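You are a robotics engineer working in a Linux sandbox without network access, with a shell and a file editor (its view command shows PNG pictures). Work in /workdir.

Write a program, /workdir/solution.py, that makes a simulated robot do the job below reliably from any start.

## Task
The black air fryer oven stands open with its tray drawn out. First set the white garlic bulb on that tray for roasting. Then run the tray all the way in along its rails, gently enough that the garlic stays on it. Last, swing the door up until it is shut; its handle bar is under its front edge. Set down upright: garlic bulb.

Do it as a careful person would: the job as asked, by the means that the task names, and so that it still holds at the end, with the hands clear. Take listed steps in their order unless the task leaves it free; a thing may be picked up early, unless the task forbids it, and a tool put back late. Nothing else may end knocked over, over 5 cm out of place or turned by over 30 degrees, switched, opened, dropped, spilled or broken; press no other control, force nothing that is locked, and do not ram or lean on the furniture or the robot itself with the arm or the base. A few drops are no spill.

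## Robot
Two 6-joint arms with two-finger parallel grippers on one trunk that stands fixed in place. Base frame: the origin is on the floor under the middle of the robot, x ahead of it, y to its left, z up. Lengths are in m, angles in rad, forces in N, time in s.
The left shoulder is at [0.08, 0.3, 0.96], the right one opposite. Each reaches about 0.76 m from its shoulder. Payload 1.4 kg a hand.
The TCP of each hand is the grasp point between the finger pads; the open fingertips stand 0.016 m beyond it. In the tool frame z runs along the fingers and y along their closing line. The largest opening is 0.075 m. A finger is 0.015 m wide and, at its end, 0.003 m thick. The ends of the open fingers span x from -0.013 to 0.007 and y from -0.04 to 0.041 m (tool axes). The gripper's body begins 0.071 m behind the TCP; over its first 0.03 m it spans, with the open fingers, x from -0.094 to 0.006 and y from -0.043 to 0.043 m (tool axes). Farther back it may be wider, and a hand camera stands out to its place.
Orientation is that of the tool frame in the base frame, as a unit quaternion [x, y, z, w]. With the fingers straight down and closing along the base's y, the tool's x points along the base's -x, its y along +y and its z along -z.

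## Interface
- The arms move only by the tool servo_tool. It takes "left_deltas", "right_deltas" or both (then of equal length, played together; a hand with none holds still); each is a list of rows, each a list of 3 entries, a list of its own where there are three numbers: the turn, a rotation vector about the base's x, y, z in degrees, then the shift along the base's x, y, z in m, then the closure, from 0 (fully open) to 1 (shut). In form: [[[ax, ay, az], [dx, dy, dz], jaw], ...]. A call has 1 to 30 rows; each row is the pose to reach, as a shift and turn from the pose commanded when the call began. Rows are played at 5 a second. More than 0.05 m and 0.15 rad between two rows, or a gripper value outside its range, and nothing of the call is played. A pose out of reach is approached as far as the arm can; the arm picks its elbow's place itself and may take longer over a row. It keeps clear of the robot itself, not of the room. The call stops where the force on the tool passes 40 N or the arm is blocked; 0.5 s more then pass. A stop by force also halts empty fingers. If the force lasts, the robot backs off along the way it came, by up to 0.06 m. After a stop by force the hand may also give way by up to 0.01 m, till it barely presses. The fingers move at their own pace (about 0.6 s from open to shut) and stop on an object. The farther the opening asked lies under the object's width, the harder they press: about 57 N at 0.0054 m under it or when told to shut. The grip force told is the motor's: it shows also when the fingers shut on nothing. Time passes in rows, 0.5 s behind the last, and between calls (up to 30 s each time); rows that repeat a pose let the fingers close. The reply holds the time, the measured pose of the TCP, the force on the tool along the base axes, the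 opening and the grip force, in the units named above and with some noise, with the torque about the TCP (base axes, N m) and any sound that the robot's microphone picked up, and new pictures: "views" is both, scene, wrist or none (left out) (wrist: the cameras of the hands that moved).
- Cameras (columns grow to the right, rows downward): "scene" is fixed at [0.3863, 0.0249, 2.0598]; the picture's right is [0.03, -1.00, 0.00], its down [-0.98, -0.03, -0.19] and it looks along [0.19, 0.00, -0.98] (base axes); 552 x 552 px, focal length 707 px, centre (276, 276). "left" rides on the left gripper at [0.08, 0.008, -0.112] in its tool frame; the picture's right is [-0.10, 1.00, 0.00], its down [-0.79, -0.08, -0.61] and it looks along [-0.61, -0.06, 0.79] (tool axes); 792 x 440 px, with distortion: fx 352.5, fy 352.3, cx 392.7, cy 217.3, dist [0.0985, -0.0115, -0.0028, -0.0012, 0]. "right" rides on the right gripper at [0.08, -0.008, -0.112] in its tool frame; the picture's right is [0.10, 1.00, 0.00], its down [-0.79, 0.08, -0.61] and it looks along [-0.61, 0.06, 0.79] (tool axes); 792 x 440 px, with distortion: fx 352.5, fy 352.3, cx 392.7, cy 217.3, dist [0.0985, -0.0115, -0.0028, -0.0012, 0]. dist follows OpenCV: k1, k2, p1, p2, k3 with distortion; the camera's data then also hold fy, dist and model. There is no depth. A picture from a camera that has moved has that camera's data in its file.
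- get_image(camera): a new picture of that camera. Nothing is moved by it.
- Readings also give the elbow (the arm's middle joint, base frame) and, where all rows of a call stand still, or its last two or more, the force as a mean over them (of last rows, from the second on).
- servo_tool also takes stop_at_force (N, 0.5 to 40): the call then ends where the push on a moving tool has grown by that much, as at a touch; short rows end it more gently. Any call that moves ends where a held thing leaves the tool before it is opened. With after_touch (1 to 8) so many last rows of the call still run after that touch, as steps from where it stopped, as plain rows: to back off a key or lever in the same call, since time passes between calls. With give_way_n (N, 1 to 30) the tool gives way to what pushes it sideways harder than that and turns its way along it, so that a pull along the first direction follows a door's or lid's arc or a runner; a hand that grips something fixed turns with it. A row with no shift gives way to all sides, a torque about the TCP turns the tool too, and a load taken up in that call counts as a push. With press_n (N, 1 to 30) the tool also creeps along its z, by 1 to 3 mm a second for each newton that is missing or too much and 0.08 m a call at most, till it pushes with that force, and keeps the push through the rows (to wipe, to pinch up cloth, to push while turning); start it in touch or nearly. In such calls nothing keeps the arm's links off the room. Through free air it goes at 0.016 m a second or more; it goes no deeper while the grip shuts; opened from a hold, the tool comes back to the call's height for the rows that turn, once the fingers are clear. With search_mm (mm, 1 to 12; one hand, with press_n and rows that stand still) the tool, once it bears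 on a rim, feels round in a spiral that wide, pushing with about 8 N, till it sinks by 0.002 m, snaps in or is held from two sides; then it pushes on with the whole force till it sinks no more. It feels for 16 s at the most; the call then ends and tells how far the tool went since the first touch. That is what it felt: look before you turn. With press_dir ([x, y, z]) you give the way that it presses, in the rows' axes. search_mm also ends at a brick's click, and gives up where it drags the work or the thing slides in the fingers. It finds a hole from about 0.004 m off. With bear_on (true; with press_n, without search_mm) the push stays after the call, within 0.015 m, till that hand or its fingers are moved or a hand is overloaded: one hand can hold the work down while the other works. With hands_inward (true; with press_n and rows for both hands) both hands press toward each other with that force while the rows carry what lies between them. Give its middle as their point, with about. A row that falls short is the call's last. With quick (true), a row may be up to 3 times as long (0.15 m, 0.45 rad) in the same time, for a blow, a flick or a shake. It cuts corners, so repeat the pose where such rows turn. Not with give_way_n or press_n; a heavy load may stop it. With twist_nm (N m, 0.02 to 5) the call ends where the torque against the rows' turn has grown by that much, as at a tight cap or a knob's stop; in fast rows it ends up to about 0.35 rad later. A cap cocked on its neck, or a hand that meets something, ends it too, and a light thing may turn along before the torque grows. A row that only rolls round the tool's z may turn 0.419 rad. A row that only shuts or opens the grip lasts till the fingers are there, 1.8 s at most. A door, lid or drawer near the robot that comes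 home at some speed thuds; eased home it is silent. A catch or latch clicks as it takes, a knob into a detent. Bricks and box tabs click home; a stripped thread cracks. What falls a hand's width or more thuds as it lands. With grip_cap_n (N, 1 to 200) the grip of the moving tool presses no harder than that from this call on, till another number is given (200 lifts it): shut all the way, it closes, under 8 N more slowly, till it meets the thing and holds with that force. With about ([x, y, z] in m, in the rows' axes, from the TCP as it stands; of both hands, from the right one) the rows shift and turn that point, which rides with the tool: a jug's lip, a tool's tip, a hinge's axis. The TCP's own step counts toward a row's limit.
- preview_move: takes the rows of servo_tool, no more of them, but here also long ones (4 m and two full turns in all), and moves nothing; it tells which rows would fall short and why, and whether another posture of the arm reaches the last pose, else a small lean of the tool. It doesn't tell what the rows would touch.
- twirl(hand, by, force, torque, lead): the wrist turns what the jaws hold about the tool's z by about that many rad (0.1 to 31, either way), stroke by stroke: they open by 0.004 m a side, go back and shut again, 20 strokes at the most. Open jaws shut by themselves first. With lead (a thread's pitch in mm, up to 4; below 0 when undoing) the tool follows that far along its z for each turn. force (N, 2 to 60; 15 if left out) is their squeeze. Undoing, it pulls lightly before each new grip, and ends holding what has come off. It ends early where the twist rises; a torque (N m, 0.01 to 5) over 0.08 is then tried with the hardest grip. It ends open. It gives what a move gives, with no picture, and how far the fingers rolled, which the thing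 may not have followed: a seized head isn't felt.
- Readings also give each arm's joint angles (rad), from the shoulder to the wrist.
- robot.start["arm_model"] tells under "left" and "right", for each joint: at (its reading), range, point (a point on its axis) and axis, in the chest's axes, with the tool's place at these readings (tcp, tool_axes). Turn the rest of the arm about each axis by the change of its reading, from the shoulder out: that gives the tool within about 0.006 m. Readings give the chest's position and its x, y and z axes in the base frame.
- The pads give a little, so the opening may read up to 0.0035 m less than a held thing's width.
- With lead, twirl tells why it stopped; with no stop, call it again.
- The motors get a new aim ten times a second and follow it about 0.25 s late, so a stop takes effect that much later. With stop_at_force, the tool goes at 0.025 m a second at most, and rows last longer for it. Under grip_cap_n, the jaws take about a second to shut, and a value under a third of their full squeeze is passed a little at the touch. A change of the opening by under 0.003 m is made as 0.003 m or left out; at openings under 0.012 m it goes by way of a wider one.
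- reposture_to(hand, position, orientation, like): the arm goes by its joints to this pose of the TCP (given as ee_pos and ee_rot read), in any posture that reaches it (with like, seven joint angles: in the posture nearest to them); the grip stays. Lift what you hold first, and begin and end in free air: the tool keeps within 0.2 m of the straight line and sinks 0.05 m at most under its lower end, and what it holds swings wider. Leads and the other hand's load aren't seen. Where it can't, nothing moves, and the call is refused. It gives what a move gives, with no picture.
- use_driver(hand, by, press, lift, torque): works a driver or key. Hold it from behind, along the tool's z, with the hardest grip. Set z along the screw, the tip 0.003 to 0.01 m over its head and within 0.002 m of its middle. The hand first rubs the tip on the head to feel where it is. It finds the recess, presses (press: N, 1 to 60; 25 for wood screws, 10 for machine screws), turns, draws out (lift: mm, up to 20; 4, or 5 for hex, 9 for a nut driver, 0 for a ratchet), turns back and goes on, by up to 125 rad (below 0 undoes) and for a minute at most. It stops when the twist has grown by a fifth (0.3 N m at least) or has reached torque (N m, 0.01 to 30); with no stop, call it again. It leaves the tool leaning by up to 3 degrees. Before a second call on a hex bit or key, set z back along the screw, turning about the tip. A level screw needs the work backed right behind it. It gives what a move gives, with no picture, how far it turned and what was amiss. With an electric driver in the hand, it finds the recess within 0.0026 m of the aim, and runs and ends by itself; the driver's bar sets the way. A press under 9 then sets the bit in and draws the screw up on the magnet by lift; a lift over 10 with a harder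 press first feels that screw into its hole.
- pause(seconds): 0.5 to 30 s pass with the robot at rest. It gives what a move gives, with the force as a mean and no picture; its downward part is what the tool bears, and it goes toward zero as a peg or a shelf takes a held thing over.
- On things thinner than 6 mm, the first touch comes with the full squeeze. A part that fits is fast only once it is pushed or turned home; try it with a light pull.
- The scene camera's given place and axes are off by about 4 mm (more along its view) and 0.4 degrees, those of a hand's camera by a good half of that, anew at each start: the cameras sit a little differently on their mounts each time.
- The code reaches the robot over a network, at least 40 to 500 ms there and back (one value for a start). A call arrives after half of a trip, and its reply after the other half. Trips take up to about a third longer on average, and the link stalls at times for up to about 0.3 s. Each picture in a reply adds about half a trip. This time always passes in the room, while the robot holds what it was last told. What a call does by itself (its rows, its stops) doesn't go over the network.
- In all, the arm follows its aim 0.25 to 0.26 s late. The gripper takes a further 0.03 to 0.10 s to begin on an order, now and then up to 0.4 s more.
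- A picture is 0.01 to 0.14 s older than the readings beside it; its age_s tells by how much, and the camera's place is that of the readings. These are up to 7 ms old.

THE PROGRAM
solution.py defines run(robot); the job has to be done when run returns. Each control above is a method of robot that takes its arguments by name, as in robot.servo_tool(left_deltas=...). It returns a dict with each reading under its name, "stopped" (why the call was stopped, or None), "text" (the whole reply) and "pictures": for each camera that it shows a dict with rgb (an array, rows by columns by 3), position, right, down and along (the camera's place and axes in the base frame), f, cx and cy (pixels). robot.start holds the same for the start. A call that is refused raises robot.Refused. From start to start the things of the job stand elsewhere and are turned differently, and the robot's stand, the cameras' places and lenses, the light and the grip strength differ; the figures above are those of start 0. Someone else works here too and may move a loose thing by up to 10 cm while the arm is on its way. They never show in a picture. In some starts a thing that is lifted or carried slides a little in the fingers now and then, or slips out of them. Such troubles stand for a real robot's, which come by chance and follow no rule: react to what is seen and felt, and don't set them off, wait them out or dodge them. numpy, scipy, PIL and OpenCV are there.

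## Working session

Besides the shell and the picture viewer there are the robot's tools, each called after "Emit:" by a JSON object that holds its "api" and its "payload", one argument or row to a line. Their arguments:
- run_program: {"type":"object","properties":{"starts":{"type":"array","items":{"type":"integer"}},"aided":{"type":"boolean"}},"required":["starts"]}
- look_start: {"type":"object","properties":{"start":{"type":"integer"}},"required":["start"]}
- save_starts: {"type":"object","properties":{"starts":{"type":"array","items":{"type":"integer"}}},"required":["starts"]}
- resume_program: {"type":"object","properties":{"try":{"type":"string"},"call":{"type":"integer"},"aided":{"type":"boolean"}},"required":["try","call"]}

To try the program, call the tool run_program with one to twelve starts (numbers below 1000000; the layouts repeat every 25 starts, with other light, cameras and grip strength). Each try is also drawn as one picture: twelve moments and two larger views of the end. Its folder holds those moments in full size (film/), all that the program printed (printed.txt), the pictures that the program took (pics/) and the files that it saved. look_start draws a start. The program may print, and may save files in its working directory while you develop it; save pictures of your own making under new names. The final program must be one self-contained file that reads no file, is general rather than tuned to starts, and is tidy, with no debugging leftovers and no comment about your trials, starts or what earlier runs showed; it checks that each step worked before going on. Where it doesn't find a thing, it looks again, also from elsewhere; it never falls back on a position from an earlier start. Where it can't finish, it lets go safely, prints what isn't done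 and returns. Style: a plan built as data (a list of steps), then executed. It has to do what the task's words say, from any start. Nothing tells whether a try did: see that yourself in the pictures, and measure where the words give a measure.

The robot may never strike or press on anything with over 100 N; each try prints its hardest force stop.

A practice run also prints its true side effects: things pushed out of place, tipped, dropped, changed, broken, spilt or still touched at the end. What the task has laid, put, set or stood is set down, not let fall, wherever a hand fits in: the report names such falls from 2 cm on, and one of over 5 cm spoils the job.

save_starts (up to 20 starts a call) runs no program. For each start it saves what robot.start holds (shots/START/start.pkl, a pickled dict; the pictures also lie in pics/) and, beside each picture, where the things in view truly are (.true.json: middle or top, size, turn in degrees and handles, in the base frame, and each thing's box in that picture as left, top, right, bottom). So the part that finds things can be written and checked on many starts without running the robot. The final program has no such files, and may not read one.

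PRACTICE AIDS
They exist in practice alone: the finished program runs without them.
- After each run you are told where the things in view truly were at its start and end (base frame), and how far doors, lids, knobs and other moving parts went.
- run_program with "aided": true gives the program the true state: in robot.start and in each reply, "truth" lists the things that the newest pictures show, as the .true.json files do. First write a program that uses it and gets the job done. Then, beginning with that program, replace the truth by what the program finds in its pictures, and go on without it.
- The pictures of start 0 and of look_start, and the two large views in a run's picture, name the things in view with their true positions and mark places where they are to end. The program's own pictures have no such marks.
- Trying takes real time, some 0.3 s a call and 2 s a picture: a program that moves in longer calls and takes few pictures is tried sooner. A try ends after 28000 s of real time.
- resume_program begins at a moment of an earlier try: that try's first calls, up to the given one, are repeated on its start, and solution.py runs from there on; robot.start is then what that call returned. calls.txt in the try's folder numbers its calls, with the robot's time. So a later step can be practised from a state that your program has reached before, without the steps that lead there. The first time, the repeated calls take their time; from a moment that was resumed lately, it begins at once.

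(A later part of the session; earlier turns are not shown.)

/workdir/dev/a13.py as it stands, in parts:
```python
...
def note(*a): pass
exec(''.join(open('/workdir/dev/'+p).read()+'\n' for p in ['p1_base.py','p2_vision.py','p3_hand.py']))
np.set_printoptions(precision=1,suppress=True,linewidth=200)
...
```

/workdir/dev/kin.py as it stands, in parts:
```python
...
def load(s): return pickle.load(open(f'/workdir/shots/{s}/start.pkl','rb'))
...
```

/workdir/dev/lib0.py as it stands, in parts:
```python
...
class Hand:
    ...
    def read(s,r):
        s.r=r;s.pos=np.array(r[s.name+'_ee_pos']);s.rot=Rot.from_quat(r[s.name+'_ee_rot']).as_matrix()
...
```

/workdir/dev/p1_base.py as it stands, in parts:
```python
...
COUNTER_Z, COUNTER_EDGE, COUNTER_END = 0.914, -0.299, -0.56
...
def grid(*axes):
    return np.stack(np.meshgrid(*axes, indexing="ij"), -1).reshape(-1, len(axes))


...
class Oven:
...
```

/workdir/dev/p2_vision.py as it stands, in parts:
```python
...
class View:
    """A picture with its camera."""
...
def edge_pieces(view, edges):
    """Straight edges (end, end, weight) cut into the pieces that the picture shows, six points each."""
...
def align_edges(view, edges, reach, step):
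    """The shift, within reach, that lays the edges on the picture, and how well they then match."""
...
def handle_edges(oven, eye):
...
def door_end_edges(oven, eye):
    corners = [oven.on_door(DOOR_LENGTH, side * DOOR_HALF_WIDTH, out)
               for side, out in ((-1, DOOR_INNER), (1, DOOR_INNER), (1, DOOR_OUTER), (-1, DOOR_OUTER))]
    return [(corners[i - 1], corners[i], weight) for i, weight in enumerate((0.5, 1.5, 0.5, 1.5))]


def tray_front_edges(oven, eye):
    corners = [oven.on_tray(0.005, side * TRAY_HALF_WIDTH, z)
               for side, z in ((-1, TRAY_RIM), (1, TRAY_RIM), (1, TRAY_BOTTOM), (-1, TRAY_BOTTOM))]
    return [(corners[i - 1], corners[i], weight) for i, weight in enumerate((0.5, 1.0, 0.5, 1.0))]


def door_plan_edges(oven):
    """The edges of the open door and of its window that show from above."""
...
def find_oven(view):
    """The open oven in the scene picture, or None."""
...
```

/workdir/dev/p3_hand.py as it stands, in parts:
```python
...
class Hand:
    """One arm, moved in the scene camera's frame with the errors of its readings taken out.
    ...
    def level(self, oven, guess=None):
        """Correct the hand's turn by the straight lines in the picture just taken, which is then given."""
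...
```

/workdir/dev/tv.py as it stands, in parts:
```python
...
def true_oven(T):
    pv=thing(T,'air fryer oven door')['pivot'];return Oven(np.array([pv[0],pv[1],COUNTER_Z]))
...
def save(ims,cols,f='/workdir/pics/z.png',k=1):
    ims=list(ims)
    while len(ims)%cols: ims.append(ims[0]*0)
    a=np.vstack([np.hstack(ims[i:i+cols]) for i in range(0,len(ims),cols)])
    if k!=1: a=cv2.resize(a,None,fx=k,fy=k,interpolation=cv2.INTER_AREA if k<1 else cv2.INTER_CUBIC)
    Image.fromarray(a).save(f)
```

```bash
cd /workdir/runs; for s in 13 36 19 32; do echo "== $s"; grep -v '^    c' 022_start$s/notes.txt | grep -v -E "down|push|\] in " | cut -c1-230 | head -90; done | head -260
```

```text
== 13
[3] survey (array([720.8,  16. , 914. ]), np.float64(0.0)) [ 525.8 -205.5  935. ] 0.716 [([0.528, -0.202, 0.943], 0)]
[3] carry right 0.013 0.015 [51.5 40.   0. ] [-2.  0.  5.] [-96.  -50.  100.4] [25.2 38.   0. ] 2.0
[5] rough [-30.6  10.7  40.5] 0.242
[5] level right doubt 3.308 miss [0.2 0.2 3.9]
[5] pick right miss [36.4  3.2 23.9] 0.177 [54.8 40.2 -0.1] [([0.601, -0.247, 0.943], 0)]
[5] TROUBLE the garlic is not where it was
[7] survey (array([720.8,  16. , 914. ]), np.float64(0.0)) [ 599.1 -250.   935. ] 0.713 [([0.601, -0.247, 0.943], 0)]
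[9] rough [ 3.2  2.8 19.8] 0.556
[9] level right doubt 2.803 miss [-2.7  4.8  4.8]
[11] rough [ 3.9 12.3 -7.6] 0.54
[11] level right doubt 2.0 miss [ 0.6 -0.2 -0.2]
[11] lies [(0, 0, 0.609), (124, 10, 0.522), (124, 20, 0.52), (124, -10, 0.52), (0, 0, 0.609)]
[11] inspect right [-18, 53] 0.0 0.0 0.609 [([0.601, -0.247, 0.943], 0)]
[11] carry right 0.014 0.018 [45.3 40.  -0. ] [-2.  0.  5.] [-96.  -50.  100.4] [25.2 38.   0. ] 2.0
[13] rough [ 0.5  6.7 -2.4] 0.548
[13] level right doubt 2.0 miss [ 0.1  0.  -0.4]
[13] pick right miss [ 1.   6.6 -2.5] 0.547 [45.6 40.2  0.7] [([0.601, -0.247, 0.943], 0)]
[13] state [-0.3  2.9 -2.9  3.4 -2.2 -4.9  0.4  0.  -0.2] [ 0.6 -4.4  0.8]
[13] carry! right 0.014 0.019 [45.3 40.  -0. ] [-2.  0.  5.] [-96.  -50.  100.4] [25.2 38.   0. ] 2.0
[16] pick right miss [ 1.3  3.2 -2.2] 0.527 [45.2 40.2 -0.1] [([0.601, -0.247, 0.943], 0)]
[16] state [-0.4  2.8 -2.9  3.5 -2.3 -4.9  0.4  0.  -0.1] [ 0.4 -6.2  1.8]
[18] grasp [-0.9  1.5  4.3]
[19] gripped [-0.9  0.   2.6] 0.045
[32] survey (array([720.8,  16. , 914. ]), np.float64(0.0)) [ 629.7  -36.5 1014. ] 0.588 [([0.632, -0.033, 1.023], 0)]
[34] rough [1.7 3.6 1.1] 0.437
[34] level right doubt 2.0 miss [-1.  -0.1  0.7]
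[36] rough [10.9 27.2 -1.5] 0.412
[36] level right doubt 2.0 miss [-0.1  0.2 -0.5]
[36] lies [(0, 0, 0.486), (124, 30, 0.386), (124, 20, 0.381), (124, -10, 0.374), (0, 0, 0.486)]
[36] inspect right [-15, 64] 0.0 0.0 0.486 [([0.632, -0.033, 1.023], 0)]
[39] level left doubt 3.302 miss [-5.3 -0.5  0.1]
[39] sight shift [11.2 10.6  1.5] 0.569
[39] state [ 0.3 -2.5  2.4 -2.8  1.6 -2.6 -0.2  0.1 -0.1] [-8.8 -7.5 -0.5]
[42] level left doubt 2.0 miss [-0.2 -0.1 -0.3]
[42] sight shift [-1.1 -1.8  1.6] 0.684
[42] state [ 0.4 -2.2  2.1 -2.7  1.8 -2.6 -0.3 -0.  -0.3] [-9.1 -5.6 -1.4]
[59] level left doubt 2.0 miss [-0.2  0.5  0.5]
[59] inside [-11.5  -1.    9.1] 0.458 [([0.802, -0.033, 1.023], 0)] [0.0]
[61] level left doubt 2.0 miss [ 0.1 -0.1 -0.3]
[61] sight shift [-1.6 -5.2 -0.8] 0.584
[61] state [ 0.5 -2.5  2.4 -2.7  2.1 -2.6 -0.1  0.1  0. ] [-6.9 -2.7 -0.8]
[72] bar 5.4 0.014 [-244.9   -8.6   19.7]
[73] swing True 52.056 0.014 [22.8  1.5 33.5]
[75] swing True 2.935 0.014 [ 5.   4.4 -5. ]
  HEARD ['heard: click']
[87] level left doubt 2.0 miss [ 0.3 -0.  -0.3]
[87] door [-5.1 -5.   5. ] 0.67 [0.0]
== 36
[3] survey (array([724. , 127.3, 914. ]), np.float64(-0.5)) [ 617.8 -133.3  935. ] 0.72 [([0.62, -0.141, 0.943], 0)]
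[3] carry right 0.014 0.014 [ 0.6 42.   0. ] [-2.  0.  5.] [-189. -270.   21.] [18.6 42.   0. ] 0.0
[5] rough [53.9 65.4 32.6] 0.154
[5] level right doubt 2.644 miss [ 1.9  1.1 -2. ]
[5] pick right miss [ 12.7  26.9 -18.2] 0.102 [ 0.8 42.9  2.9] [([0.59, -0.235, 0.943], 0)]
[5] TROUBLE the garlic is not where it was
[7] survey (array([724. , 127.3, 914. ]), np.float64(-0.5)) [ 585.8 -227.1  935. ] 0.7 [([0.59, -0.235, 0.943], 0)]
[9] rough [ 6.4 -3.5  5.2] 0.626
[9] level right doubt 3.107 miss [ 1.4 -0.2 -2.5]
[11] rough [  7.6 -12.5   0.9] 0.559
[11] level right doubt 2.0 miss [ 0.4  0.6 -0.1]
[11] lies [(0, 0, 0.626), (124, -10, 0.543), (124, -20, 0.537), (124, 0, 0.53), (0, 0, 0.626)]
[11] inspect right [-48, 23] 0.0 0.0 0.626 [([0.59, -0.235, 0.943], 0)]
[11] carry right 0.014 0.014 [23.9 42.   0. ] [-2.  0.  5.] [-189. -270.   21.] [18.6 42.   0. ] 0.0
[13] rough [ 5.5 -8.3 -1. ] 0.562
[13] level right doubt 2.0 miss [ 0.  -0.3  0.2]
[13] pick right miss [ 5.3 -8.2 -0.4] 0.563 [23.9 42.  -0. ] [([0.59, -0.235, 0.943], 0)]
[13] state [-0.5  0.8 -0.8  1.  -0.6  2.9  0.2 -0.1  0.1] [-4.2  7.1  0. ]
[13] carry! right 0.014 0.014 [23.9 42.   0. ] [-2.  0.  5.] [-189. -270.   21.] [18.6 42.   0. ] 0.0
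[15] pick right miss [ 1.1  0.4 -1. ] 0.582 [24.3 42.2  0.2] [([0.59, -0.235, 0.943], 0)]
[15] state [-0.5  0.7 -0.7  1.  -0.6  2.9  0.2 -0.1  0.1] [-4.6  7.   0.6]
[17] grasp [-1.9  0.4  5. ]
[18] gripped [1.6 0.  3.8] 0.045
[32] survey (array([724. , 127.3, 914. ]), np.float64(-0.5)) [ 536.6 -139.5  935. ] 0.716 [([0.539, -0.148, 0.943], 0)]
[32] carry left 0.014 0.019 [-10.7  32.    0. ] [-2.  0.  5.] [-53.   0. 100.] [-15.7  32.    0. ] 0.0
[34] rough [ 3.7 -6.3 -1.7] 0.57
[34] level left doubt 3.343 miss [ 2.4 -2.3 -1.6]
[34] pick left miss [ 0.3 -7.1  8.4] 0.592 [-10.9  30.1   2.2] [([0.539, -0.148, 0.943], 0)]
[34] state [-1.1 -0.4  0.9 -1.3 -1.6  3.  -0.  -0.4 -0.1] [-1.9  7.8 -2.7]
[34] carry! left 0.014 0.02 [-10.7  30.    0. ] [-2.  0.  5.] [-53.    0.  100.4] [-15.7  32.    0. ] 2.0
[37] pick left miss [2.  0.4 0.7] 0.559 [-10.1  30.    1.1] [([0.539, -0.148, 0.943], 0)]
[37] state [-1.2 -0.4  0.9 -1.2 -1.6  2.9 -0.  -0.4 -0.1] [-2.5  7.6 -3.4]
[39] grasp [-3.8 -0.5  4.3]
[40] gripped [-0.4  0.   3.1] 0.051
[45] TROUBLE the garlic slipped from the fingers
[47] survey (array([724. , 127.3, 914. ]), np.float64(-0.5)) [ 536.2 -142.7  935. ] 0.713 [([0.539, -0.151, 0.943], 0)]
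[49] rough [-0.5 -0.3  1.1] 0.621
[49] level right doubt 2.0 miss [-0.3 -0.  -0.2]
[51] rough [ 1.2 -0.  -0.3] 0.563
[51] level right doubt 2.0 miss [0.5 0.1 0.3]
[51] lies [(0, 0, 0.629), (124, 10, 0.543), (124, 0, 0.54), (124, -10, 0.533), (0, 0, 0.629)]
[51] inspect right [-37, 50] 0.0 0.0 0.629 [([0.539, -0.151, 0.943], 0)]
[51] carry left 0.014 0.019 [-18.9  32.    0. ] [-2.  0.  5.] [-53.   0. 100.] [-15.7  32.    0. ] 0.0
[54] rough [-2.9 -0.2 -0.8] 0.608
[54] level left doubt 2.0 miss [-0.   0.2  0. ]
[54] pick left miss [-3.  -0.1 -0.9] 0.608 [-18.7  31.9  -0.6] [([0.539, -0.151, 0.943], 0)]
[54] state [-1.2 -0.3  0.8 -1.1 -1.7  2.8 -0.  -0.3 -0.1] [-0.4  8.3 -1.9]
[54] carry! left 0.014 0.021 [-18.9  32.    0. ] [-2.  0.  5.] [-53.   0. 100.] [-15.7  32.    0. ] 0.0
[56] pick left miss [5.1 0.  0.3] 0.566 [-18.7  32.5   0.7] [([0.539, -0.151, 0.943], 0)]
[56] state [-1.3 -0.3  0.7 -1.1 -1.7  2.8 -0.  -0.3 -0.1] [-2.2  8.1 -2.5]
[60] grasp [-5.9 -1.2  3.3]
[61] gripped [-5.  -0.   3.2] 0.049
[74] survey (array([724. , 127.3, 914. ]), np.float64(-0.5)) [ 674.4  130.5 1014. ] 0.695 [([0.673, 0.122, 1.023], 0)]
[76] rough [-6.4  3.1 -6. ] 0.652
[76] level left doubt 2.0 miss [-0.7 -0.5 -0. ]
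[78] rough [-8.4 -3.1 -2.3] 0.557
[78] level left doubt 2.0 miss [-0.  -0.1  0.1]
[78] lies [(0, 0, 0.632), (124, -10, 0.517), (124, -20, 0.515), (60, 170, 0.51), (0, 0, 0.632)]
[78] inspect left [-47, 16] 0.0 0.0 0.632 [([0.673, 0.122, 1.023], 0)]
[80] level left doubt 2.0 miss [ 0.  -0.5  0.2]
[80] sight shift [-4.  -0.9 -6.6] 0.522
[80] state [-1.1  0.5 -0.3 -0.7 -1.3  3.  -0.5 -1.2  0.4] [-2.3  9.6  2.6]
[83] level left doubt 2.0 miss [ 0.   0.5 -0.2]
[83] sight shift [ 1.  -0.3 -0.8] 0.687
[83] state [-1.1  0.5 -0.3 -0.7 -1.4  3.  -0.5 -0.8  0.2] [-2.8  9.9  3.7]
[98] level left doubt 2.0 miss [-0.2  0.2  0.1]
[98] inside [-8.9 -1.   1.1] 0.574 [([0.842, 0.122, 1.023], 0)] [0.0]
[100] level left doubt 2.0 miss [ 0.1 -0.1 -0.1]
[100] sight shift [ 0.8 -3.4 -0.2] 0.643
[100] state [-1.2  0.4 -0.2 -0.7 -1.4  3.  -0.5 -0.8  0.3] [-3.  13.1  4.2]
[110] bar 6.9 0.014 [-246.1   -7.6   16.6]
[111] swing True 51.999 0.014 [18.9  1.6 35.8]
[113] swing True 3.201 0.014 [4.3 1.7 3.5]
  HEARD ['heard: click']
[124] level left doubt 2.0 miss [ 0.2  0.1 -0.4]
[124] door [ 1.9  1.1 -1. ] 0.755 [0.1]
== 19
[3] survey (array([762.5, 172. , 914. ]), np.float64(0.0)) [ 732.9 -128.7  935. ] 0.672 [([0.745, -0.131, 0.943], 0)]
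[3] carry right 0.012 -0.004 [ 6.3 26.  -0. ] [29.  0. 21.] [ -72.9 -275.7   21. ] [17.3 26.   0. ] 0.0
[5] rough [ 9.9  0.7 19.1] 0.625
[5] level right doubt 2.638 miss [0.6 3.  0.7]
[5] pick right miss [6.4 1.4 2. ] 0.627 [ 7.7 36.9  1.6] [([0.745, -0.131, 0.943], 0)]
[5] state [-0.6  2.2 -2.6  3.1 -1.7  0.4  0.1  0.1  0.1] [-5.1 -1.3 -1.1]
[5] carry! right 0.009 -0.003 [ 6.3 26.  -0. ] [25.  0. 18.] [ -77.9 -287.7   21.4] [16.4 28.  -0. ] 2.0
[7] pick right miss [  0.4  11.1 -10.5] 0.146 [ 6.3 25.8 -0.3] [([0.679, -0.13, 0.943], 0)]
[8] TROUBLE the garlic is not where it was
[10] survey (array([762.5, 172. , 914. ]), np.float64(0.0)) [ 666.8 -127.9  935. ] 0.687 [([0.679, -0.13, 0.943], 0)]
[12] rough [ 9.3  5.1 18.1] 0.622
[12] level right doubt 2.584 miss [0.1 2.9 0.2]
[14] rough [15.6  1.7  2.9] 0.587
[14] level right doubt 2.0 miss [0.7 0.7 0.1]
[14] lies [(0, 0, 0.629), (124, 0, 0.562), (124, 10, 0.562), (124, 20, 0.555), (0, 0, 0.629)]
[14] inspect right [-24, 31] 0.0 0.0 0.629 [([0.679, -0.13, 0.943], 0)]
[14] carry right 0.014 0.014 [31.8 42.   0. ] [-2.  0.  5.] [-189. -270.   21.] [21.5 42.   0. ] 0.0
[16] rough [9.7 4.3 0.1] 0.602
[16] level right doubt 2.0 miss [ 0.1 -0.  -0.3]
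[16] pick right miss [9.9 4.1 0.1] 0.601 [31.4 42.3 -0. ] [([0.679, -0.13, 0.943], 0)]
[16] state [-0.5  2.2 -2.6  3.2 -1.6  0.4  0.5  0.1  0. ] [-7.1 -2.5 -0.6]
[16] carry! right 0.014 0.014 [31.8 40.   0. ] [-2.  0.  5.] [-189. -270.   21.] [21.5 40.  -0. ] 0.0
[18] pick right miss [ 0.8  1.1 -0.9] 0.583 [31.8 39.5 -0. ] [([0.679, -0.13, 0.943], 0)]
[18] state [-0.5  2.1 -2.6  3.2 -1.6  0.4  0.5  0.1  0. ] [-7.4 -3.1 -0.2]
[20] grasp [-1.8  0.4  4.7]
[21] gripped [-2.5  0.   4.6] 0.047
[35] survey (array([762.5, 172. , 914. ]), np.float64(0.0)) [576.5 -97.  935. ] 0.693 [([0.588, -0.1, 0.943], 0)]
[35] carry left 0.014 0.019 [-5.5 32.   0. ] [-2.  0.  5.] [-68.   0. 100.] [-20.4  32.    0. ] 0.0
[37] rough [13.4  0.5  3.4] 0.6
[37] level left doubt 3.273 miss [-2.   0.7 -0. ]
[37] pick left miss [15.4 -1.2  3. ] 0.611 [-7.2 32.3 -2.5] [([0.588, -0.1, 0.943], 0)]
[37] state [ 0.3 -0.   0.3 -0.3  1.2 -1.4 -0.2  0.1 -0.1] [-9.4  3.3 -1.3]
[37] carry! left 0.013 0.019 [-13.5  32.   -0. ] [-2.  0.  5.] [-68.  50. 100.] [-7. 32.  0.] 0.0
[39] pick left miss [ 7.3  0.4 -0.8] 0.616 [-12.8  32.1   0.5] [([0.588, -0.1, 0.943], 0)]
[39] state [ 0.1 -0.1  0.3 -0.1  1.  -1.5 -0.2  0.1 -0.1] [-12.8   3.2  -1.3]
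[41] grasp [-1.8  0.4  5.5]
[42] gripped [-1.5  0.   4.5] 0.049
  HEARD ['heard: thud']
[47] TROUBLE the garlic slipped from the fingers
[49] survey (array([762.5, 172. , 914. ]), np.float64(0.0)) [ 566.8 -117.3  935. ] 0.697 [([0.577, -0.127, 0.931], 123)]
[51] rough [-6.6  1.7  2.2] 0.402
[51] level right doubt 2.0 miss [-0.5 -0.2 -0. ]
[53] rough [ 9.6  6.1 -0. ] 0.353
[53] level right doubt 2.0 miss [0.3 0.  0.2]
[53] lies [(124, -90, 0.623), (124, -80, 0.582), (124, -100, 0.555), (124, 0, 0.555), (0, 0, 0.463)]
[53] inspect right [-36, 43] 124.0 -90.0 0.623 [([0.577, -0.127, 0.931], 123)]
[53] carry right 0.014 -0.004 [75.8 42.   0. ] [-2.  0.  5.] [-229.  -450.    23.8] [-77.3  42.    0. ] 124.0
[55] rough [-2.3 -2.8 -6. ] 0.486
[55] level right doubt 2.0 miss [0.1 0.  0.2]
[55] pick right miss [-2.4 -2.7 -5.9] 0.486 [75.  41.7 -0.5] [([0.577, -0.127, 0.931], 123)]
[55] state [-0.5  2.1 -2.6  3.6 -1.7  0.5  0.4 -0.3  0.3] [-4.  -0.1  5.7]
[55] carry! right 0.014 -0.001 [75.8 42.   0. ] [-2.  0.  5.] [-229.  -430.    23.8] [-74.9  42.    0. ] 124.0
[57] pick right miss [ 0.1  9.7 -0.7] 0.421 [77.3 41.9  1.4] [([0.577, -0.127, 0.931], 123)]
[57] state [-0.5  2.1 -2.6  3.6 -1.7  0.5  0.4 -0.3  0.3] [-3.  -3.9  4.7]
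[59] grasp [-0.5 -0.   5.8]
[60] gripped [-1.2 -0.   6.1] 0.049
[72] survey (array([762.5, 172. , 914. ]), np.float64(0.0)) [ 530.  -261.5  935. ] 0.659 [([0.538, -0.257, 0.932], 105)]
[74] rough [-5.4 12.9 12.3] 0.439
[74] level right doubt 2.0 miss [ 0.4 -0.1 -0. ]
[76] rough [55.5  5.6  2. ] 0.385
[76] level right doubt 2.0 miss [-0.1 -0.2  0. ]
[76] lies [(108, 120, 0.644), (108, 110, 0.593), (92, 120, 0.59), (108, 130, 0.577), (0, 0, 0.491)]
[76] inspect right [-59, 12] 108.0 120.0 0.644 [([0.538, -0.257, 0.932], 105)]
[76] carry right 0.014 0.006 [-63.2  50.  180. ] [-2.  0.  5.] [-229.  -290.    21.6] [21. 22.  0.] 3.075
[78] rough [1.2 0.9 4.6] 0.691
[78] level right doubt 2.0 miss [ 0.2  0.3 -1. ]
[78] pick right miss [0.1 0.6 3.8] 0.693 [ -62.5   51.6 -177.3] [([0.538, -0.257, 0.932], 105)]
[78] state [-0.7  2.1 -2.5  3.4 -2.   0.6  0.4 -0.3 -0.3] [-3.8 -3.4  3.4]
[78] carry! right 0.014 0.009 [-63.2  50.  180. ] [-2.  0.  5.] [-229.  -290.    21.6] [21. 22.  0.] 3.075
[80] pick right miss [ 1.2 -1.5  1.3] 0.683 [-63.8  50.1 178.6] [([0.538, -0.257, 0.932], 105)]
[80] state [-0.7  2.  -2.5  3.4 -2.   0.6  0.4 -0.3 -0.3] [-4.9 -1.8  2.6]
[82] grasp [-2.1 -0.3  4.2]
[83] gripped [-2.1 -0.   3.5] 0.051
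[96] survey (array([762.5, 172. , 914. ]), np.float64(0.0)) [ 532.6 -118.7  935. ] 0.713 [([0.544, -0.121, 0.943], 0)]
[96] carry left 0.014 0.019 [-9.5 34.   0. ] [-2.  0.  5.] [-83.  50. 100.] [-7.2 34.   0. ] 0.0
[98] rough [-1.8 -0.9  0.4] 0.639
[98] level left doubt 2.0 miss [-0.1 -0.2 -0. ]
[98] pick left miss [-1.7 -0.9  0.5] 0.639 [-10.1  33.7  -0.3] [([0.544, -0.121, 0.943], 0)]
[98] state [ 0.  -0.1  0.3 -0.2  1.  -1.6 -0.2 -0.  -0.1] [-11.8   4.5  -1.7]
[98] carry! left 0.014 0.02 [-9.5 34.   0. ] [-2.  0.  5.] [-83.  50. 100.] [-7.2 34.   0. ] 0.0
[101] pick left miss [1.2 1.3 0.4] 0.636 [-9.1 34.   0.3] [([0.544, -0.121, 0.943], 0)]
[101] state [-0.  -0.2  0.3 -0.1  0.9 -1.6 -0.2 -0.  -0.1] [-12.1   3.5  -2.1]
[103] grasp [-3.1 -0.6  6. ]
[104] gripped [-0.7  0.   4.8] 0.044
[117] survey (array([762.5, 172. , 914. ]), np.float64(0.0)) [ 686.2  225.1 1014. ] 0.637 [([0.696, 0.222, 1.023], 0)]
[119] rough [-3.1 -2.1 -5.8] 0.656
[119] level left doubt 2.0 miss [ 0.1 -0.9 -0. ]
[121] rough [ 2.7 -0.4 -2.2] 0.5
[121] level left doubt 2.0 miss [-0.4 -0.1  0.1]
[121] lies [(0, 0, 0.594), (124, -10, 0.467), (124, -20, 0.462), (124, 0, 0.46), (0, 0, 0.594)]
== 32
[3] survey (array([776.5, 112.4, 914. ]), np.float64(-0.5)) [ 621.9 -118.6  935. ] 0.684 [([0.62, -0.114, 0.943], 0)]
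[3] carry right 0.014 0.012 [25.9 42.   0. ] [-2.  0.  5.] [-229. -270.   21.] [16.6 42.   0. ] 0.0
[5] rough [ 31.  -38.    4.6] 0.598
[5] level right doubt 2.557 miss [-2.6  0.   1.5]
[5] pick right miss [20.5 -4.6 -3.3] 0.16 [24.9 42.8 -2.9] [([0.655, -0.158, 0.943], 0)]
[5] TROUBLE the garlic is not where it was
[7] survey (array([776.5, 112.4, 914. ]), np.float64(-0.5)) [ 657.  -162.4  935. ] 0.676 [([0.655, -0.158, 0.943], 0)]
[9] rough [-3.1  6.1  4.5] 0.628
[9] level right doubt 2.537 miss [-2.7  1.6  1.9]
[11] rough [ 1.8 11.1 -4.1] 0.51
[11] level right doubt 2.0 miss [ 0.4 -0.9  0.2]
[11] lies [(0, 0, 0.609), (124, 10, 0.52), (124, 0, 0.506), (124, 20, 0.504), (0, 0, 0.609)]
[11] inspect right [-27, 53] 0.0 0.0 0.609 [([0.655, -0.158, 0.943], 0)]
[11] carry right 0.014 0.013 [45. 42.  0.] [-2.  0.  5.] [-229. -270.   21.] [16.6 42.   0. ] 0.0
[13] rough [ 3.3 12.5 -1.5] 0.522
[13] level right doubt 2.0 miss [-0.2  0.1 -0.2]
[13] pick right miss [ 3.4 12.5 -1.9] 0.521 [45.9 43.   0.9] [([0.655, -0.158, 0.943], 0)]
[13] state [ 0.   0.8 -1.1  1.3  0.2 -2.9 -0.  -0.1 -0.1] [-1.2 -8.6  0.2]
[13] carry! right 0.014 0.014 [45. 42.  0.] [-2.  0.  5.] [-229. -270.   21.] [16.6 42.   0. ] 0.0
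[16] pick right miss [-2.7 -3.2  0.3] 0.565 [44.7 41.5 -0.5] [([0.655, -0.158, 0.943], 0)]
[16] state [ 0.1  0.9 -1.1  1.3  0.2 -2.9 -0.  -0.1 -0.1] [ 0.3 -6.7  0.7]
[18] grasp [-3.3 -0.2  4.6]
[19] gripped [1.1 0.  5. ] 0.048
[33] survey (array([776.5, 112.4, 914. ]), np.float64(-0.5)) [ 544.3 -154.5  935. ] 0.686 [([0.542, -0.15, 0.943], 0)]
[33] carry left 0.014 0.017 [-19.2  32.    0. ] [-2.  0.  5.] [-96.   50.  100.4] [-12.4  34.    0. ] 2.0
[35] rough [-6.5 -6.3 23.1] 0.612
[35] level left doubt 3.223 miss [ 3.5  2.2 -1.5]
[35] pick left miss [-8.3 -7.1 -0.3] 0.631 [-19.2  34.8   2.4] [([0.542, -0.15, 0.943], 0)]
[35] state [ 0.6  2.7 -2.6  3.   1.4  1.8  0.   0.1 -0.1] [ 4.4  4.5 -0. ]
[35] carry! left 0.014 0.019 [-19.2  32.    0. ] [-2.  0.  5.] [-83.   50.  100.4] [-12.2  34.    0. ] 2.0
[38] pick left miss [ 0.9  4.8 -0.9] 0.607 [-19.2  31.8   0.2] [([0.542, -0.15, 0.943], 0)]
[38] state [ 0.5  2.6 -2.5  3.   1.2  1.7  0.1  0.1 -0.1] [5.4 0.8 0.6]
[40] grasp [-1.3  0.1  4.1]
[41] gripped [-3.8 -0.   2.7] 0.045
[46] TROUBLE the garlic slipped from the fingers
[48] survey (array([776.5, 112.4, 914. ]), np.float64(-0.5)) [ 559.3 -151.5  935. ] 0.683 [([0.557, -0.147, 0.943], 0)]
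[50] rough [-5.1 -0.8  1.9] 0.634
[50] level right doubt 2.0 miss [-0.2 -0.3 -0.1]
[52] rough [ 9.4  9.5 -1.2] 0.431
[52] level right doubt 2.0 miss [-0.  -0.1 -0. ]
[52] lies [(0, 0, 0.573), (124, 10, 0.481), (124, 0, 0.478), (124, -60, 0.476), (0, 0, 0.573)]
[52] inspect right [-39, 56] 0.0 0.0 0.573 [([0.557, -0.147, 0.943], 0)]
[52] carry left 0.013 0.016 [-18.1  32.    0. ] [-2.  0.  5.] [-83.   50.  100.4] [-12.2  34.    0. ] 2.0
```

```bash
cd /workdir/runs; for s in 36 19 32; do echo "== $s"; grep -B12 -A3 'slipped' 022_start$s/notes.txt | cut -c1-330; done; grep -l slipped */printed.txt
```

```text
== 36
[37] pick left miss [2.  0.4 0.7] 0.559 [-10.1  30.    1.1] [([0.539, -0.148, 0.943], 0)]
[37] state [-1.2 -0.4  0.9 -1.2 -1.6  2.9 -0.  -0.4 -0.1] [-2.5  7.6 -3.4]
    c38 l t84.4 n4 d[ 32.2  -7.  -21. ] j0.00 -> [ 534.1 -144.2  941.7] F[-7.8, 8.7, -1.0] w0.0749 g0.0  
    c39 l t85.4 n1 d[ 5.4  2.3 -5.1] j0.00 -> [ 539.2 -141.2  934.6] F[-7.6, 8.1, -1.3] w0.0749 g0.1  
[39] grasp [-3.8 -0.5  4.3]
    c40 l t88.0 n1 d[0. 0. 0.] j1.00 -> [ 541.6 -143.7  937. ] F[3.3, -6.2, 1.3] w0.0505 g16.1  
[40] gripped [-0.4  0.   3.1] 0.051
    c41 l t90.6 n29 d[129.3 267.9 111.5] j1.00 -> [ 544.9 -125.6  996.2] F[8.5, -9.8, 2.4] w0.0294 g0.0 stopped in row 6 (left hand): the held thing left the tool; the commanded pose is now the  
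    c42 l t91.5 n1 d[0. 0. 0.] j0.67 -> [ 544.1 -125.8  994.1] F[-2.1, 2.5, -0.9] w0.0257 g0.0  
    c43 l t92.6 n1 d[0. 0. 0.] j0.33 -> [ 544.3 -125.9  996.5] F[2.0, -2.4, 1.8] w0.0498 g0.0  
    c44 l t93.7 n1 d[0. 0. 0.] j0.00 -> [ 544.1 -125.8  996.4] F[1.1, -1.7, -0.2] w0.0746 g0.1  
    c45 l t95.4 n5 d[-57.1   9.3  40.5] j0.00 -> [ 491.  -117.4 1032.6] F[4.4, -4.6, 1.8] w0.0746 g0.0  
[45] TROUBLE the garlic slipped from the fingers
    c46 l t98.6 n12 d[-156.7  386.4   -2.1] j0.00 -> [ 335.9  270.4 1038.3] F[2.1, -2.1, 3.9] w0.0746 g0.1  
    c47 r t99.5 n1 d[0. 0. 0.] j0.00 -> [ 338.3 -287.7 1032.5] F[-0.8, 0.5, -0.6] w0.0749 g0.0  
[47] survey (array([724. , 127.3, 914. ]), np.float64(-0.5)) [ 536.2 -142.7  935. ] 0.713 [([0.539, -0.151, 0.943], 0)]
== 19
[39] state [ 0.1 -0.1  0.3 -0.1  1.  -1.5 -0.2  0.1 -0.1] [-12.8   3.2  -1.3]
    c40 l t80.0 n6 d[ 43.1  -7.1 -25.6] j0.00 -> [580.8 -96.6 942.9] F[-8.2, 7.3, -1.4] w0.0751 g0.1  
    c41 l t80.9 n1 d[ 4.4  0.4 -4.8] j0.00 -> [584.8 -96.4 938.4] F[-11.9, 11.2, -2.6] w0.0751 g0.1  
[41] grasp [-1.8  0.4  5.5]
    c42 l t83.0 n1 d[0. 0. 0.] j1.00 -> [585.8 -96.6 938.2] F[-5.0, 2.9, 0.4] w0.0488 g20.1  
[42] gripped [-1.5  0.   4.5] 0.049
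  HEARD ['heard: thud']
    c43 l t85.5 n29 d[116.7 317.6 107.6] j1.00 -> [ 595.5  -41.3 1035.9] F[-6.5, 4.8, -2.7] w0.0337 g0.1 stopped in row 9 (left hand): the held thing left the tool; the commanded pose is now the  ['heard: thud']
    c44 l t87.2 n1 d[0. 0. 0.] j0.67 -> [ 595.   -42.2 1035.9] F[0.6, -1.4, 1.0] w0.0248 g0.1  
    c45 l t88.2 n1 d[0. 0. 0.] j0.33 -> [ 595.   -42.2 1035.9] F[0.3, -0.4, 0.5] w0.05 g0.0  
    c46 l t89.2 n1 d[0. 0. 0.] j0.00 -> [ 595.   -42.3 1035.9] F[0.4, -0.6, 0.0] w0.0747 g0.1  
    c47 l t90.8 n5 d[-55.8  12.   40.8] j0.00 -> [ 544.3  -33.8 1072.6] F[10.1, -7.8, 5.0] w0.0747 g0.1  
[47] TROUBLE the garlic slipped from the fingers
    c48 l t93.9 n12 d[-196.4  308.8  -44.3] j0.00 -> [ 346.5  278.8 1035.2] F[3.1, -2.4, 2.9] w0.0747 g0.0  
    c49 r t94.9 n1 d[0. 0. 0.] j0.00 -> [ 340.9 -278.  1033.5] F[0.8, 0.2, -0.2] w0.0751 g0.1  
[49] survey (array([762.5, 172. , 914. ]), np.float64(0.0)) [ 566.8 -117.3  935. ] 0.697 [([0.577, -0.127, 0.931], 123)]
== 32
[38] pick left miss [ 0.9  4.8 -0.9] 0.607 [-19.2  31.8   0.2] [([0.542, -0.15, 0.943], 0)]
[38] state [ 0.5  2.6 -2.5  3.   1.2  1.7  0.1  0.1 -0.1] [5.4 0.8 0.6]
    c39 l t87.1 n4 d[ 28.   -4.6 -25.1] j0.00 -> [ 526.5 -155.2  959.3] F[-7.9, 8.3, -1.0] w0.0749 g0.1  
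    c40 l t88.3 n1 d[ 5.9 -1.4 -3.1] j0.00 -> [ 533.6 -157.3  956.6] F[-8.7, 11.3, -2.2] w0.0749 g0.1  
[40] grasp [-1.3  0.1  4.1]
    c41 l t91.2 n1 d[0. 0. 0.] j1.00 -> [ 533.7 -156.9  953.8] F[-0.7, -1.4, 1.3] w0.045 g16.4  
[41] gripped [-3.8 -0.   2.7] 0.045
    c42 l t94.3 n29 d[150.  316.  108.2] j1.00 -> [ 542.6 -136.2 1013.2] F[-0.2, 1.1, -0.7] w0.0164 g0.0 stopped in row 6 (left hand): the held thing left the tool; the commanded pose is now the  
    c43 l t95.5 n1 d[0. 0. 0.] j0.67 -> [ 541.8 -136.2 1011.3] F[-1.6, 1.7, -2.2] w0.0255 g0.1  
    c44 l t96.7 n1 d[0. 0. 0.] j0.33 -> [ 542.  -137.1 1007.9] F[4.9, -5.2, 1.7] w0.0504 g0.1  
    c45 l t97.8 n1 d[0. 0. 0.] j0.00 -> [ 541.7 -137.3 1007.9] F[1.5, -1.7, 0.0] w0.0749 g0.1  
    c46 l t99.6 n5 d[-56.2  18.7  33.2] j0.00 -> [ 484.7 -117.4 1039.1] F[9.2, -9.4, 3.6] w0.0749 g0.1  
[46] TROUBLE the garlic slipped from the fingers
    c47 l t102.8 n12 d[-160.7  395.5  -14.1] j0.00 -> [ 327.7  278.2 1036.4] F[1.6, -1.4, 1.2] w0.0749 g0.0  
    c48 r t103.7 n1 d[0. 0. 0.] j0.00 -> [ 331.7 -269.  1030.6] F[0.5, 0.4, -0.3] w0.0749 g0.1  
[48] survey (array([776.5, 112.4, 914. ]), np.float64(-0.5)) [ 559.3 -151.5  935. ] 0.683 [([0.557, -0.147, 0.943], 0)]
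009_start19/printed.txt
010_start2/printed.txt
010_start23/printed.txt
010_start4/printed.txt
014_start36/printed.txt
014_start44/printed.txt
016_start32/printed.txt
016_start36/printed.txt
017_start32/printed.txt
018_start19/printed.txt
018_start44/printed.txt
019_start44/printed.txt
021_start2/printed.txt
022_start19/printed.txt
022_start32/printed.txt
022_start36/printed.txt
```

```bash
cd /workdir/dev; cat t5.py; cat tv.py; ls /workdir/runs/021_start2 /workdir/runs/021_start2/pics | head -80; ls /workdir/runs
```

```text
from tv import *
ims=[];gi=[]
for s in (0,18,13,14,19,21,7,6):
    L=dict(pickle.load(open(f'../runs/005_start{s}/log.pkl','rb')))
    o=true_oven(L['start']['truth']);print('start',s)
    for c,tags in (('right',('g1','g2')),('left',('o1','o2','o4','o5'))):
        w=np.zeros(3);doubt=np.radians(3.5);m=mount(L['start'],c);off=np.zeros(3);reach=.03
        print('  mount',(m*1000).round(1),[(mount(L[t],c)*1000).round(1) for t in tags[:2]])
        for tag in tags:
            r=L[tag];v,p,R=hand_view(r,c,m)
            w=room_tilt(v,np.eye(3),w,doubt);doubt=np.radians(2);v.move(turn(w),p,off)
            txt=f'{tag} {np.degrees(w).round(1)}'
            if tag[0]=='g':
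                g=np.array(thing(r['truth'],'garlic bulb')['centre']);g[2]=COUNTER_Z+GARLIC_WAIST
                t=time.time();b=fit_garlic(v,g,0.03);txt+=f' {((g-b.waist)*1000).round(1)} {b.match:.2f}'
            else:
                E=handle_edges(o,v.eye)+door_end_edges(o)+tray_front_edges(o)
                t=time.time();sh,mm=align_edges(v,E,(reach,)*3,reach/10);reach=.01;off=off-sh
                txt+=f' {(off*1000).round(1)} {mm:.2f} {time.time()-t:.1f}s'
                v.move(np.eye(3),p,-sh)
                if s in (0,7,13) and tag in('o1','o5'): ims.append(draw(v,handle_edges(o,v.eye)+door_end_edges(o)+tray_front_edges(o),mask=True))
            print('   ',txt,end=';')
        print()
save(ims,2)
import pickle,json,sys,time
exec(open('/workdir/dev/p1_base.py').read()+open('/workdir/dev/p2_vision.py').read())
from PIL import Image
np.set_printoptions(precision=4,suppress=True,linewidth=170)
def thing(T,n,key=None): return [x for x in T if x['name']==n and (key is None or key in x)][0]
def true_oven(T):
    pv=thing(T,'air fryer oven door')['pivot'];return Oven(np.array([pv[0],pv[1],COUNTER_Z]))
def mount(r,c):
    v=View(r['pictures'][c]);p=np.array(r[c+'_ee_pos']);R=Rotation.from_quat(r[c+'_ee_rot']).as_matrix();v.move(R.T,p,-p)
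    return -align_edges(v,finger_edges(r[c+'_gripper_width']),(.007,.007,.009),.001)[0]
def hand_view(r,c,m=np.zeros(3)):
    v=View(r['pictures'][c]);p=np.array(r[c+'_ee_pos']);R=Rotation.from_quat(r[c+'_ee_rot']).as_matrix();w=r[c+'_gripper_width'];v.eye=v.eye+R@m
    for s in (-1,1):
        v.hide(p+finger_shape(s,w)@R.T,6)
    v.hide(p+grid([0.007,-0.09],[-0.05,0.05],[-0.065,-0.1])@R.T,4)
    return v,p,R
def draw(v,edges=(),pts=None,flip=True,mask=False):
    im=(255*(v.rgb/255)**.8).astype('uint8').copy()
    if mask: im[v.free<.5]=im[v.free<.5]//2+np.array([0,0,80],'uint8')
    for a,b,_ in edges:
        cv2.polylines(im,[(v.project(np.linspace(a,b,8))*16).astype(np.int32)],False,(0,255,0),1,cv2.LINE_AA,4)
    if pts is not None:
        for q in pts: cv2.circle(im,tuple((q*16).astype(int).tolist()),12,(0,255,0),-1,cv2.LINE_AA,4)
    return im[::-1,::-1] if flip else im
def save(ims,cols,f='/workdir/pics/z.png',k=1):
    ims=list(ims)
    while len(ims)%cols: ims.append(ims[0]*0)
    a=np.vstack([np.hstack(ims[i:i+cols]) for i in range(0,len(ims),cols)])
    if k!=1: a=cv2.resize(a,None,fx=k,fy=k,interpolation=cv2.INTER_AREA if k<1 else cv2.INTER_CUBIC)
    Image.fromarray(a).save(f)
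/workdir/runs/021_start2:
calls.txt
film
film.png
lie_050.pkl
lie_076.pkl
log.pkl
notes.txt
ov_006_survey.jpg
ov_008_pick.jpg
ov_010_pick.jpg
ov_031_survey.jpg
ov_033_pick.jpg
ov_036_pick.jpg
ov_046_survey.jpg
ov_050_lie0.jpg
ov_050_lie1.jpg
ov_050_lie2.jpg
ov_053_pick.jpg
ov_055_pick.jpg
ov_072_survey.jpg
ov_076_lie0.jpg
ov_076_lie1.jpg
ov_076_lie2.jpg
ov_078_sight.jpg
ov_081_sight.jpg
pics
printed.txt
solution.py

/workdir/runs/021_start2/pics:
000_left.json
000_left.png
000_right.json
000_right.png
000_scene.json
000_scene.png
003_scene.json
003_scene.png
005_right.json
005_right.png
009_right.json
009_right.png
011_right.json
011_right.png
033_scene.json
033_scene.png
035_right.json
035_right.png
039_right.json
039_right.png
043_right.json
043_right.png
055_scene.json
055_scene.png
057_right.json
057_right.png
060_right.json
060_right.png
064_left.json
064_left.png
067_left.json
067_left.png
087_scene.json
087_scene.png
089_left.json
089_left.png
092_left.json
092_left.png
095_left.json
095_left.png
096_left.json
096_left.png
098_left.json
098_left.png
002_start1
004_start0
005_start0
005_start13
005_start14
005_start18
005_start19
005_start21
005_start6
005_start7
006_start0
006_start13
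007_start0
008_start0
008_start13
009_start0
009_start13
009_start19
010_start1
010_start11
010_start2
010_start21
010_start23
010_start4
011_start1
012_start1
012_start7
013_start1
013_start7
014_start25
014_start28
014_start29
014_start30
014_start33
014_start34
014_start36
014_start37
014_start38
014_start41
014_start44
014_start46
015_start36
016_start26
016_start27
016_start29
016_start31
016_start32
016_start35
016_start36
016_start37
016_start38
016_start39
017_start28
017_start32
017_start36
017_start38
017_start41
017_start44
018_start19
018_start44
019_start19
019_start44
020_start44
021_start13
021_start19
021_start2
022_start13
022_start19
022_start32
022_start36
022_start37
```

```bash
cd /workdir/runs; for s in 13 19 2; do grep -E 'survey' 021_start$s/notes.txt | head -2 | cut -c1-200; ls 021_start$s | grep survey | head -2; done; cd /workdir/dev; cat > t13.py <<'E'
from tv import *
ims=[cv2.imread(f'/workdir/runs/021_start{s}/ov_006_survey.jpg')[...,::-1] for s in (13,19,2)]
save(ims,2)
E
python3 t13.py
```

```text
[6] survey (array([693.2,  -1.5, 914. ]), np.float64(-1.0)) [ 523.6 -190.5  935. ] 0.665 [([0.528, -0.202, 0.943], 0)]
[18] survey (array([693.2,  -1.5, 914. ]), np.float64(-1.0)) [ 524.7 -180.9  935. ] 0.67 [([0.528, -0.202, 0.943], 0)]
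ov_006_survey.jpg
ov_018_survey.jpg
[6] survey (array([935.6, 277. , 914. ]), np.float64(1.5)) [ 748.9 -126.8  935. ] 0.662 [([0.745, -0.131, 0.943], 0)]
[22] survey (array([935.6, 277. , 914. ]), np.float64(1.5)) [ 741.9 -119.7  935. ] 0.666 [([0.745, -0.123, 0.943], 0)]
ov_006_survey.jpg
ov_022_survey.jpg
[6] survey (array([777.9,  75.8, 914. ]), np.float64(-0.5)) [ 600.3 -181.3  935. ] 0.685 [([0.594, -0.178, 0.943], 0)]
[31] survey (array([777.9,  75.8, 914. ]), np.float64(-0.5)) [ 550.7 -175.   935. ] 0.695 [([0.543, -0.171, 0.943], 0)]
ov_006_survey.jpg
ov_031_survey.jpg
```

View /workdir/pics/z.png

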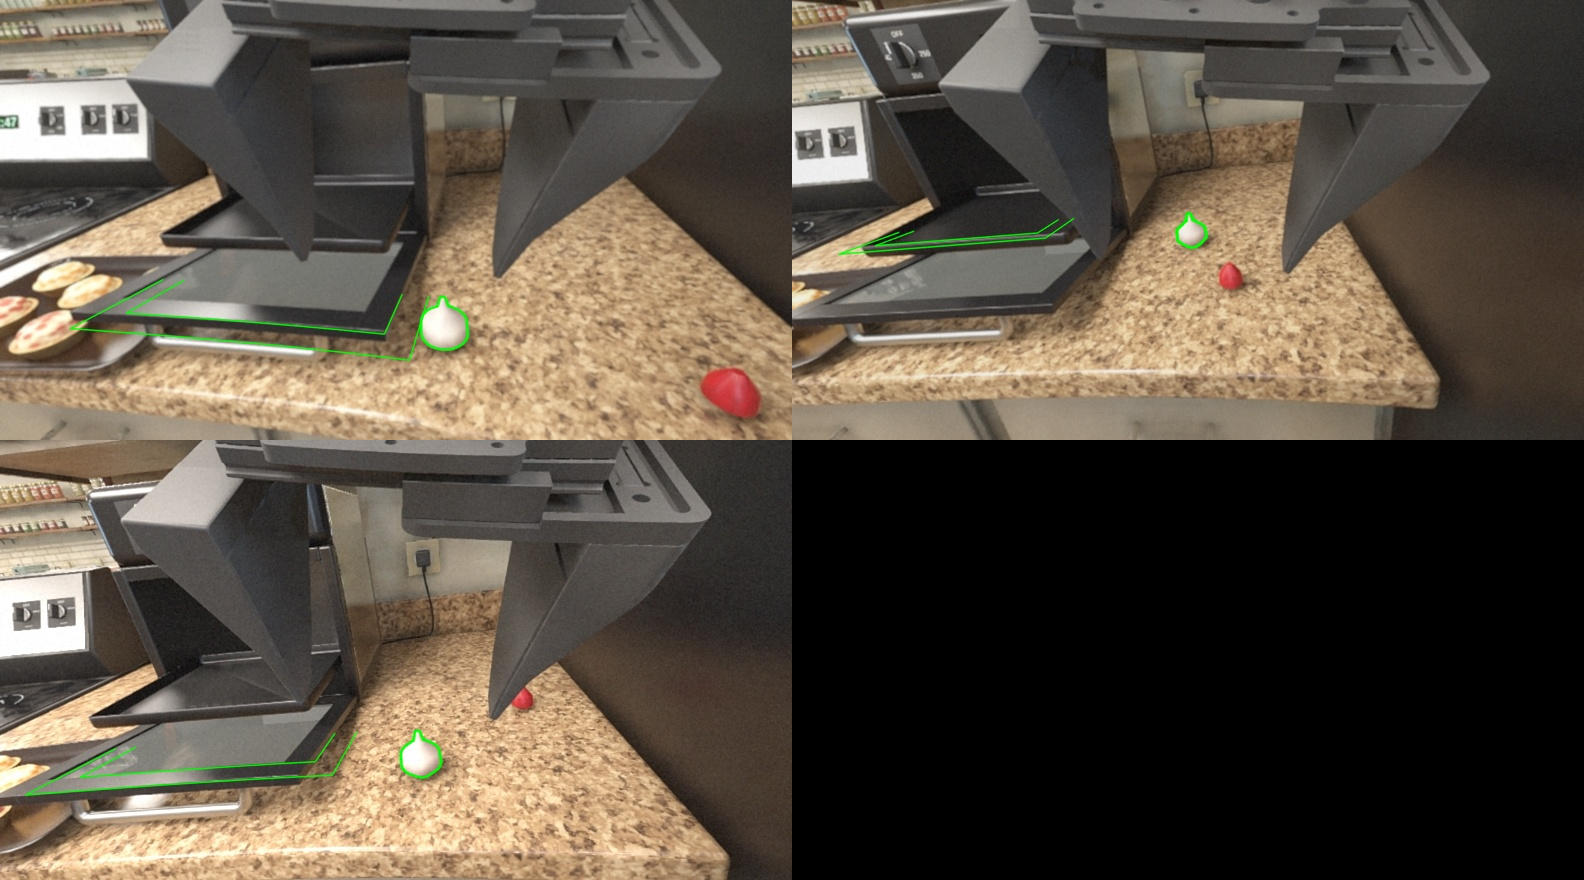

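```bash
cd /workdir/dev; cat > t14.py <<'E'
from tv import *
def note(*a): pass
import glob
exec(open('p3_hand.py').read())
class Rb: pass
def front(oven,eye): return handle_edges(oven,eye)+door_end_edges(oven,eye)+tray_front_edges(oven,eye)
ims=[]
for s in (13,19,2):
    L=pickle.load(open(f'../runs/021_start{s}/log.pkl','rb'))
    rb=Rb();rb.start=L[0][2];o=true_oven(rb.start['truth'])
    h=Hand(rb,'right')
    i=[i for i,l in enumerate(L) if 'right' in l[2].get('pictures',{}) and i>0][0]
    h.reply=L[i][2]
    v=h.level(Oven(X))
    t=time.time();res=[]
    for seed in grid(np.arange(0.6,0.95,0.08),np.arange(-0.2,0.35,0.08),[COUNTER_Z]):
        ov=Oven(seed)
        sh,m=align_edges(v,front(ov,v.eye)+door_plan_edges(ov),(0.044,0.044,0),0.004)
        ov=Oven(seed+sh);n=edge_pieces(v,front(ov,v.eye)+door_plan_edges(ov))[2].sum()
        res.append((round(float(m),3),((seed+sh-o.origin)*1000).round().tolist(),round(float(n),1)))
    print(s,i,f'{time.time()-t:.1f}s',sorted(res)[::-1][:6])
# scene distribution
ms=[]
for f in sorted(glob.glob('/workdir/shots/*/start.pkl')):
    st=pickle.load(open(f,'rb'));v=View(st['pictures']['scene']);ov=find_oven(v)
    ms.append(round(float(align_edges(v,door_plan_edges(ov),(0.004,0.004,0),0.002)[1]),2))
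print(sorted(ms))
E
python3 t14.py
```

```text
13 5 2.3s [(0.604, [1.0, 6.0, 0.0], 22.5), (0.592, [1.0, 6.0, 0.0], 22.5), (0.434, [1.0, -25.0, 0.0], 22.5), (0.424, [1.0, -25.0, 0.0], 22.5), (0.404, [222.0, 200.0, 0.0], 14.7), (0.399, [1.0, 85.0, 0.0], 22.5)]
19 5 2.1s [(0.608, [1.0, 7.0, 0.0], 21.8), (0.489, [1.0, 63.0, 0.0], 19.9), (0.485, [1.0, -7.0, 0.0], 21.1), (0.422, [-161.0, 45.0, 0.0], 3.6), (0.382, [2.0, -83.0, 0.0], 22.4), (0.36, [-149.0, 135.0, 0.0], 2.8)]
2 5 2.0s [(0.605, [2.0, -2.0, 0.0], 21.2), (0.578, [-161.0, -7.0, 0.0], 2.7), (0.445, [-161.0, -74.0, 0.0], 3.2), (0.436, [-151.0, 82.0, 0.0], 2.3), (0.431, [2.0, -71.0, 0.0], 22.8), (0.396, [2.0, 89.0, 0.0], 17.9)]
[0.57, 0.59, 0.61, 0.61, 0.62, 0.62, 0.63, 0.63, 0.63, 0.63, 0.63, 0.64, 0.64, 0.64, 0.64, 0.65, 0.65, 0.65, 0.65, 0.65, 0.65, 0.65, 0.65, 0.65, 0.65, 0.66, 0.66, 0.67, 0.67, 0.67, 0.67, 0.68, 0.68, 0.68, 0.68, 0.69, 0.69, 0.69, 0.7, 0.7]
```

```bash
cd /workdir/dev; ls ../runs/022_start13 | grep ov_; cat > t13.py <<'E'
from tv import *
import sys
ims=[cv2.imread(f)[...,::-1] for f in sys.argv[1:]]
ims=[cv2.copyMakeBorder(i[:440,:792],0,max(0,440-i.shape[0]),0,max(0,792-i.shape[1]),cv2.BORDER_CONSTANT) for i in ims]
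save(ims,2)
E
python3 t13.py ../runs/022_start13/ov_036_lie1.jpg ../runs/022_start13/ov_036_lie2.jpg ../runs/022_start13/ov_059_inside.jpg ../runs/022_start13/ov_016_pick.jpg
```

```text
ov_003_survey.jpg
ov_005_pick.jpg
ov_007_survey.jpg
ov_011_lie0.jpg
ov_011_lie1.jpg
ov_011_lie2.jpg
ov_013_pick.jpg
ov_016_pick.jpg
ov_032_survey.jpg
ov_036_lie0.jpg
ov_036_lie1.jpg
ov_036_lie2.jpg
ov_039_sight.jpg
ov_042_sight.jpg
ov_059_inside.jpg
ov_061_sight.jpg
```

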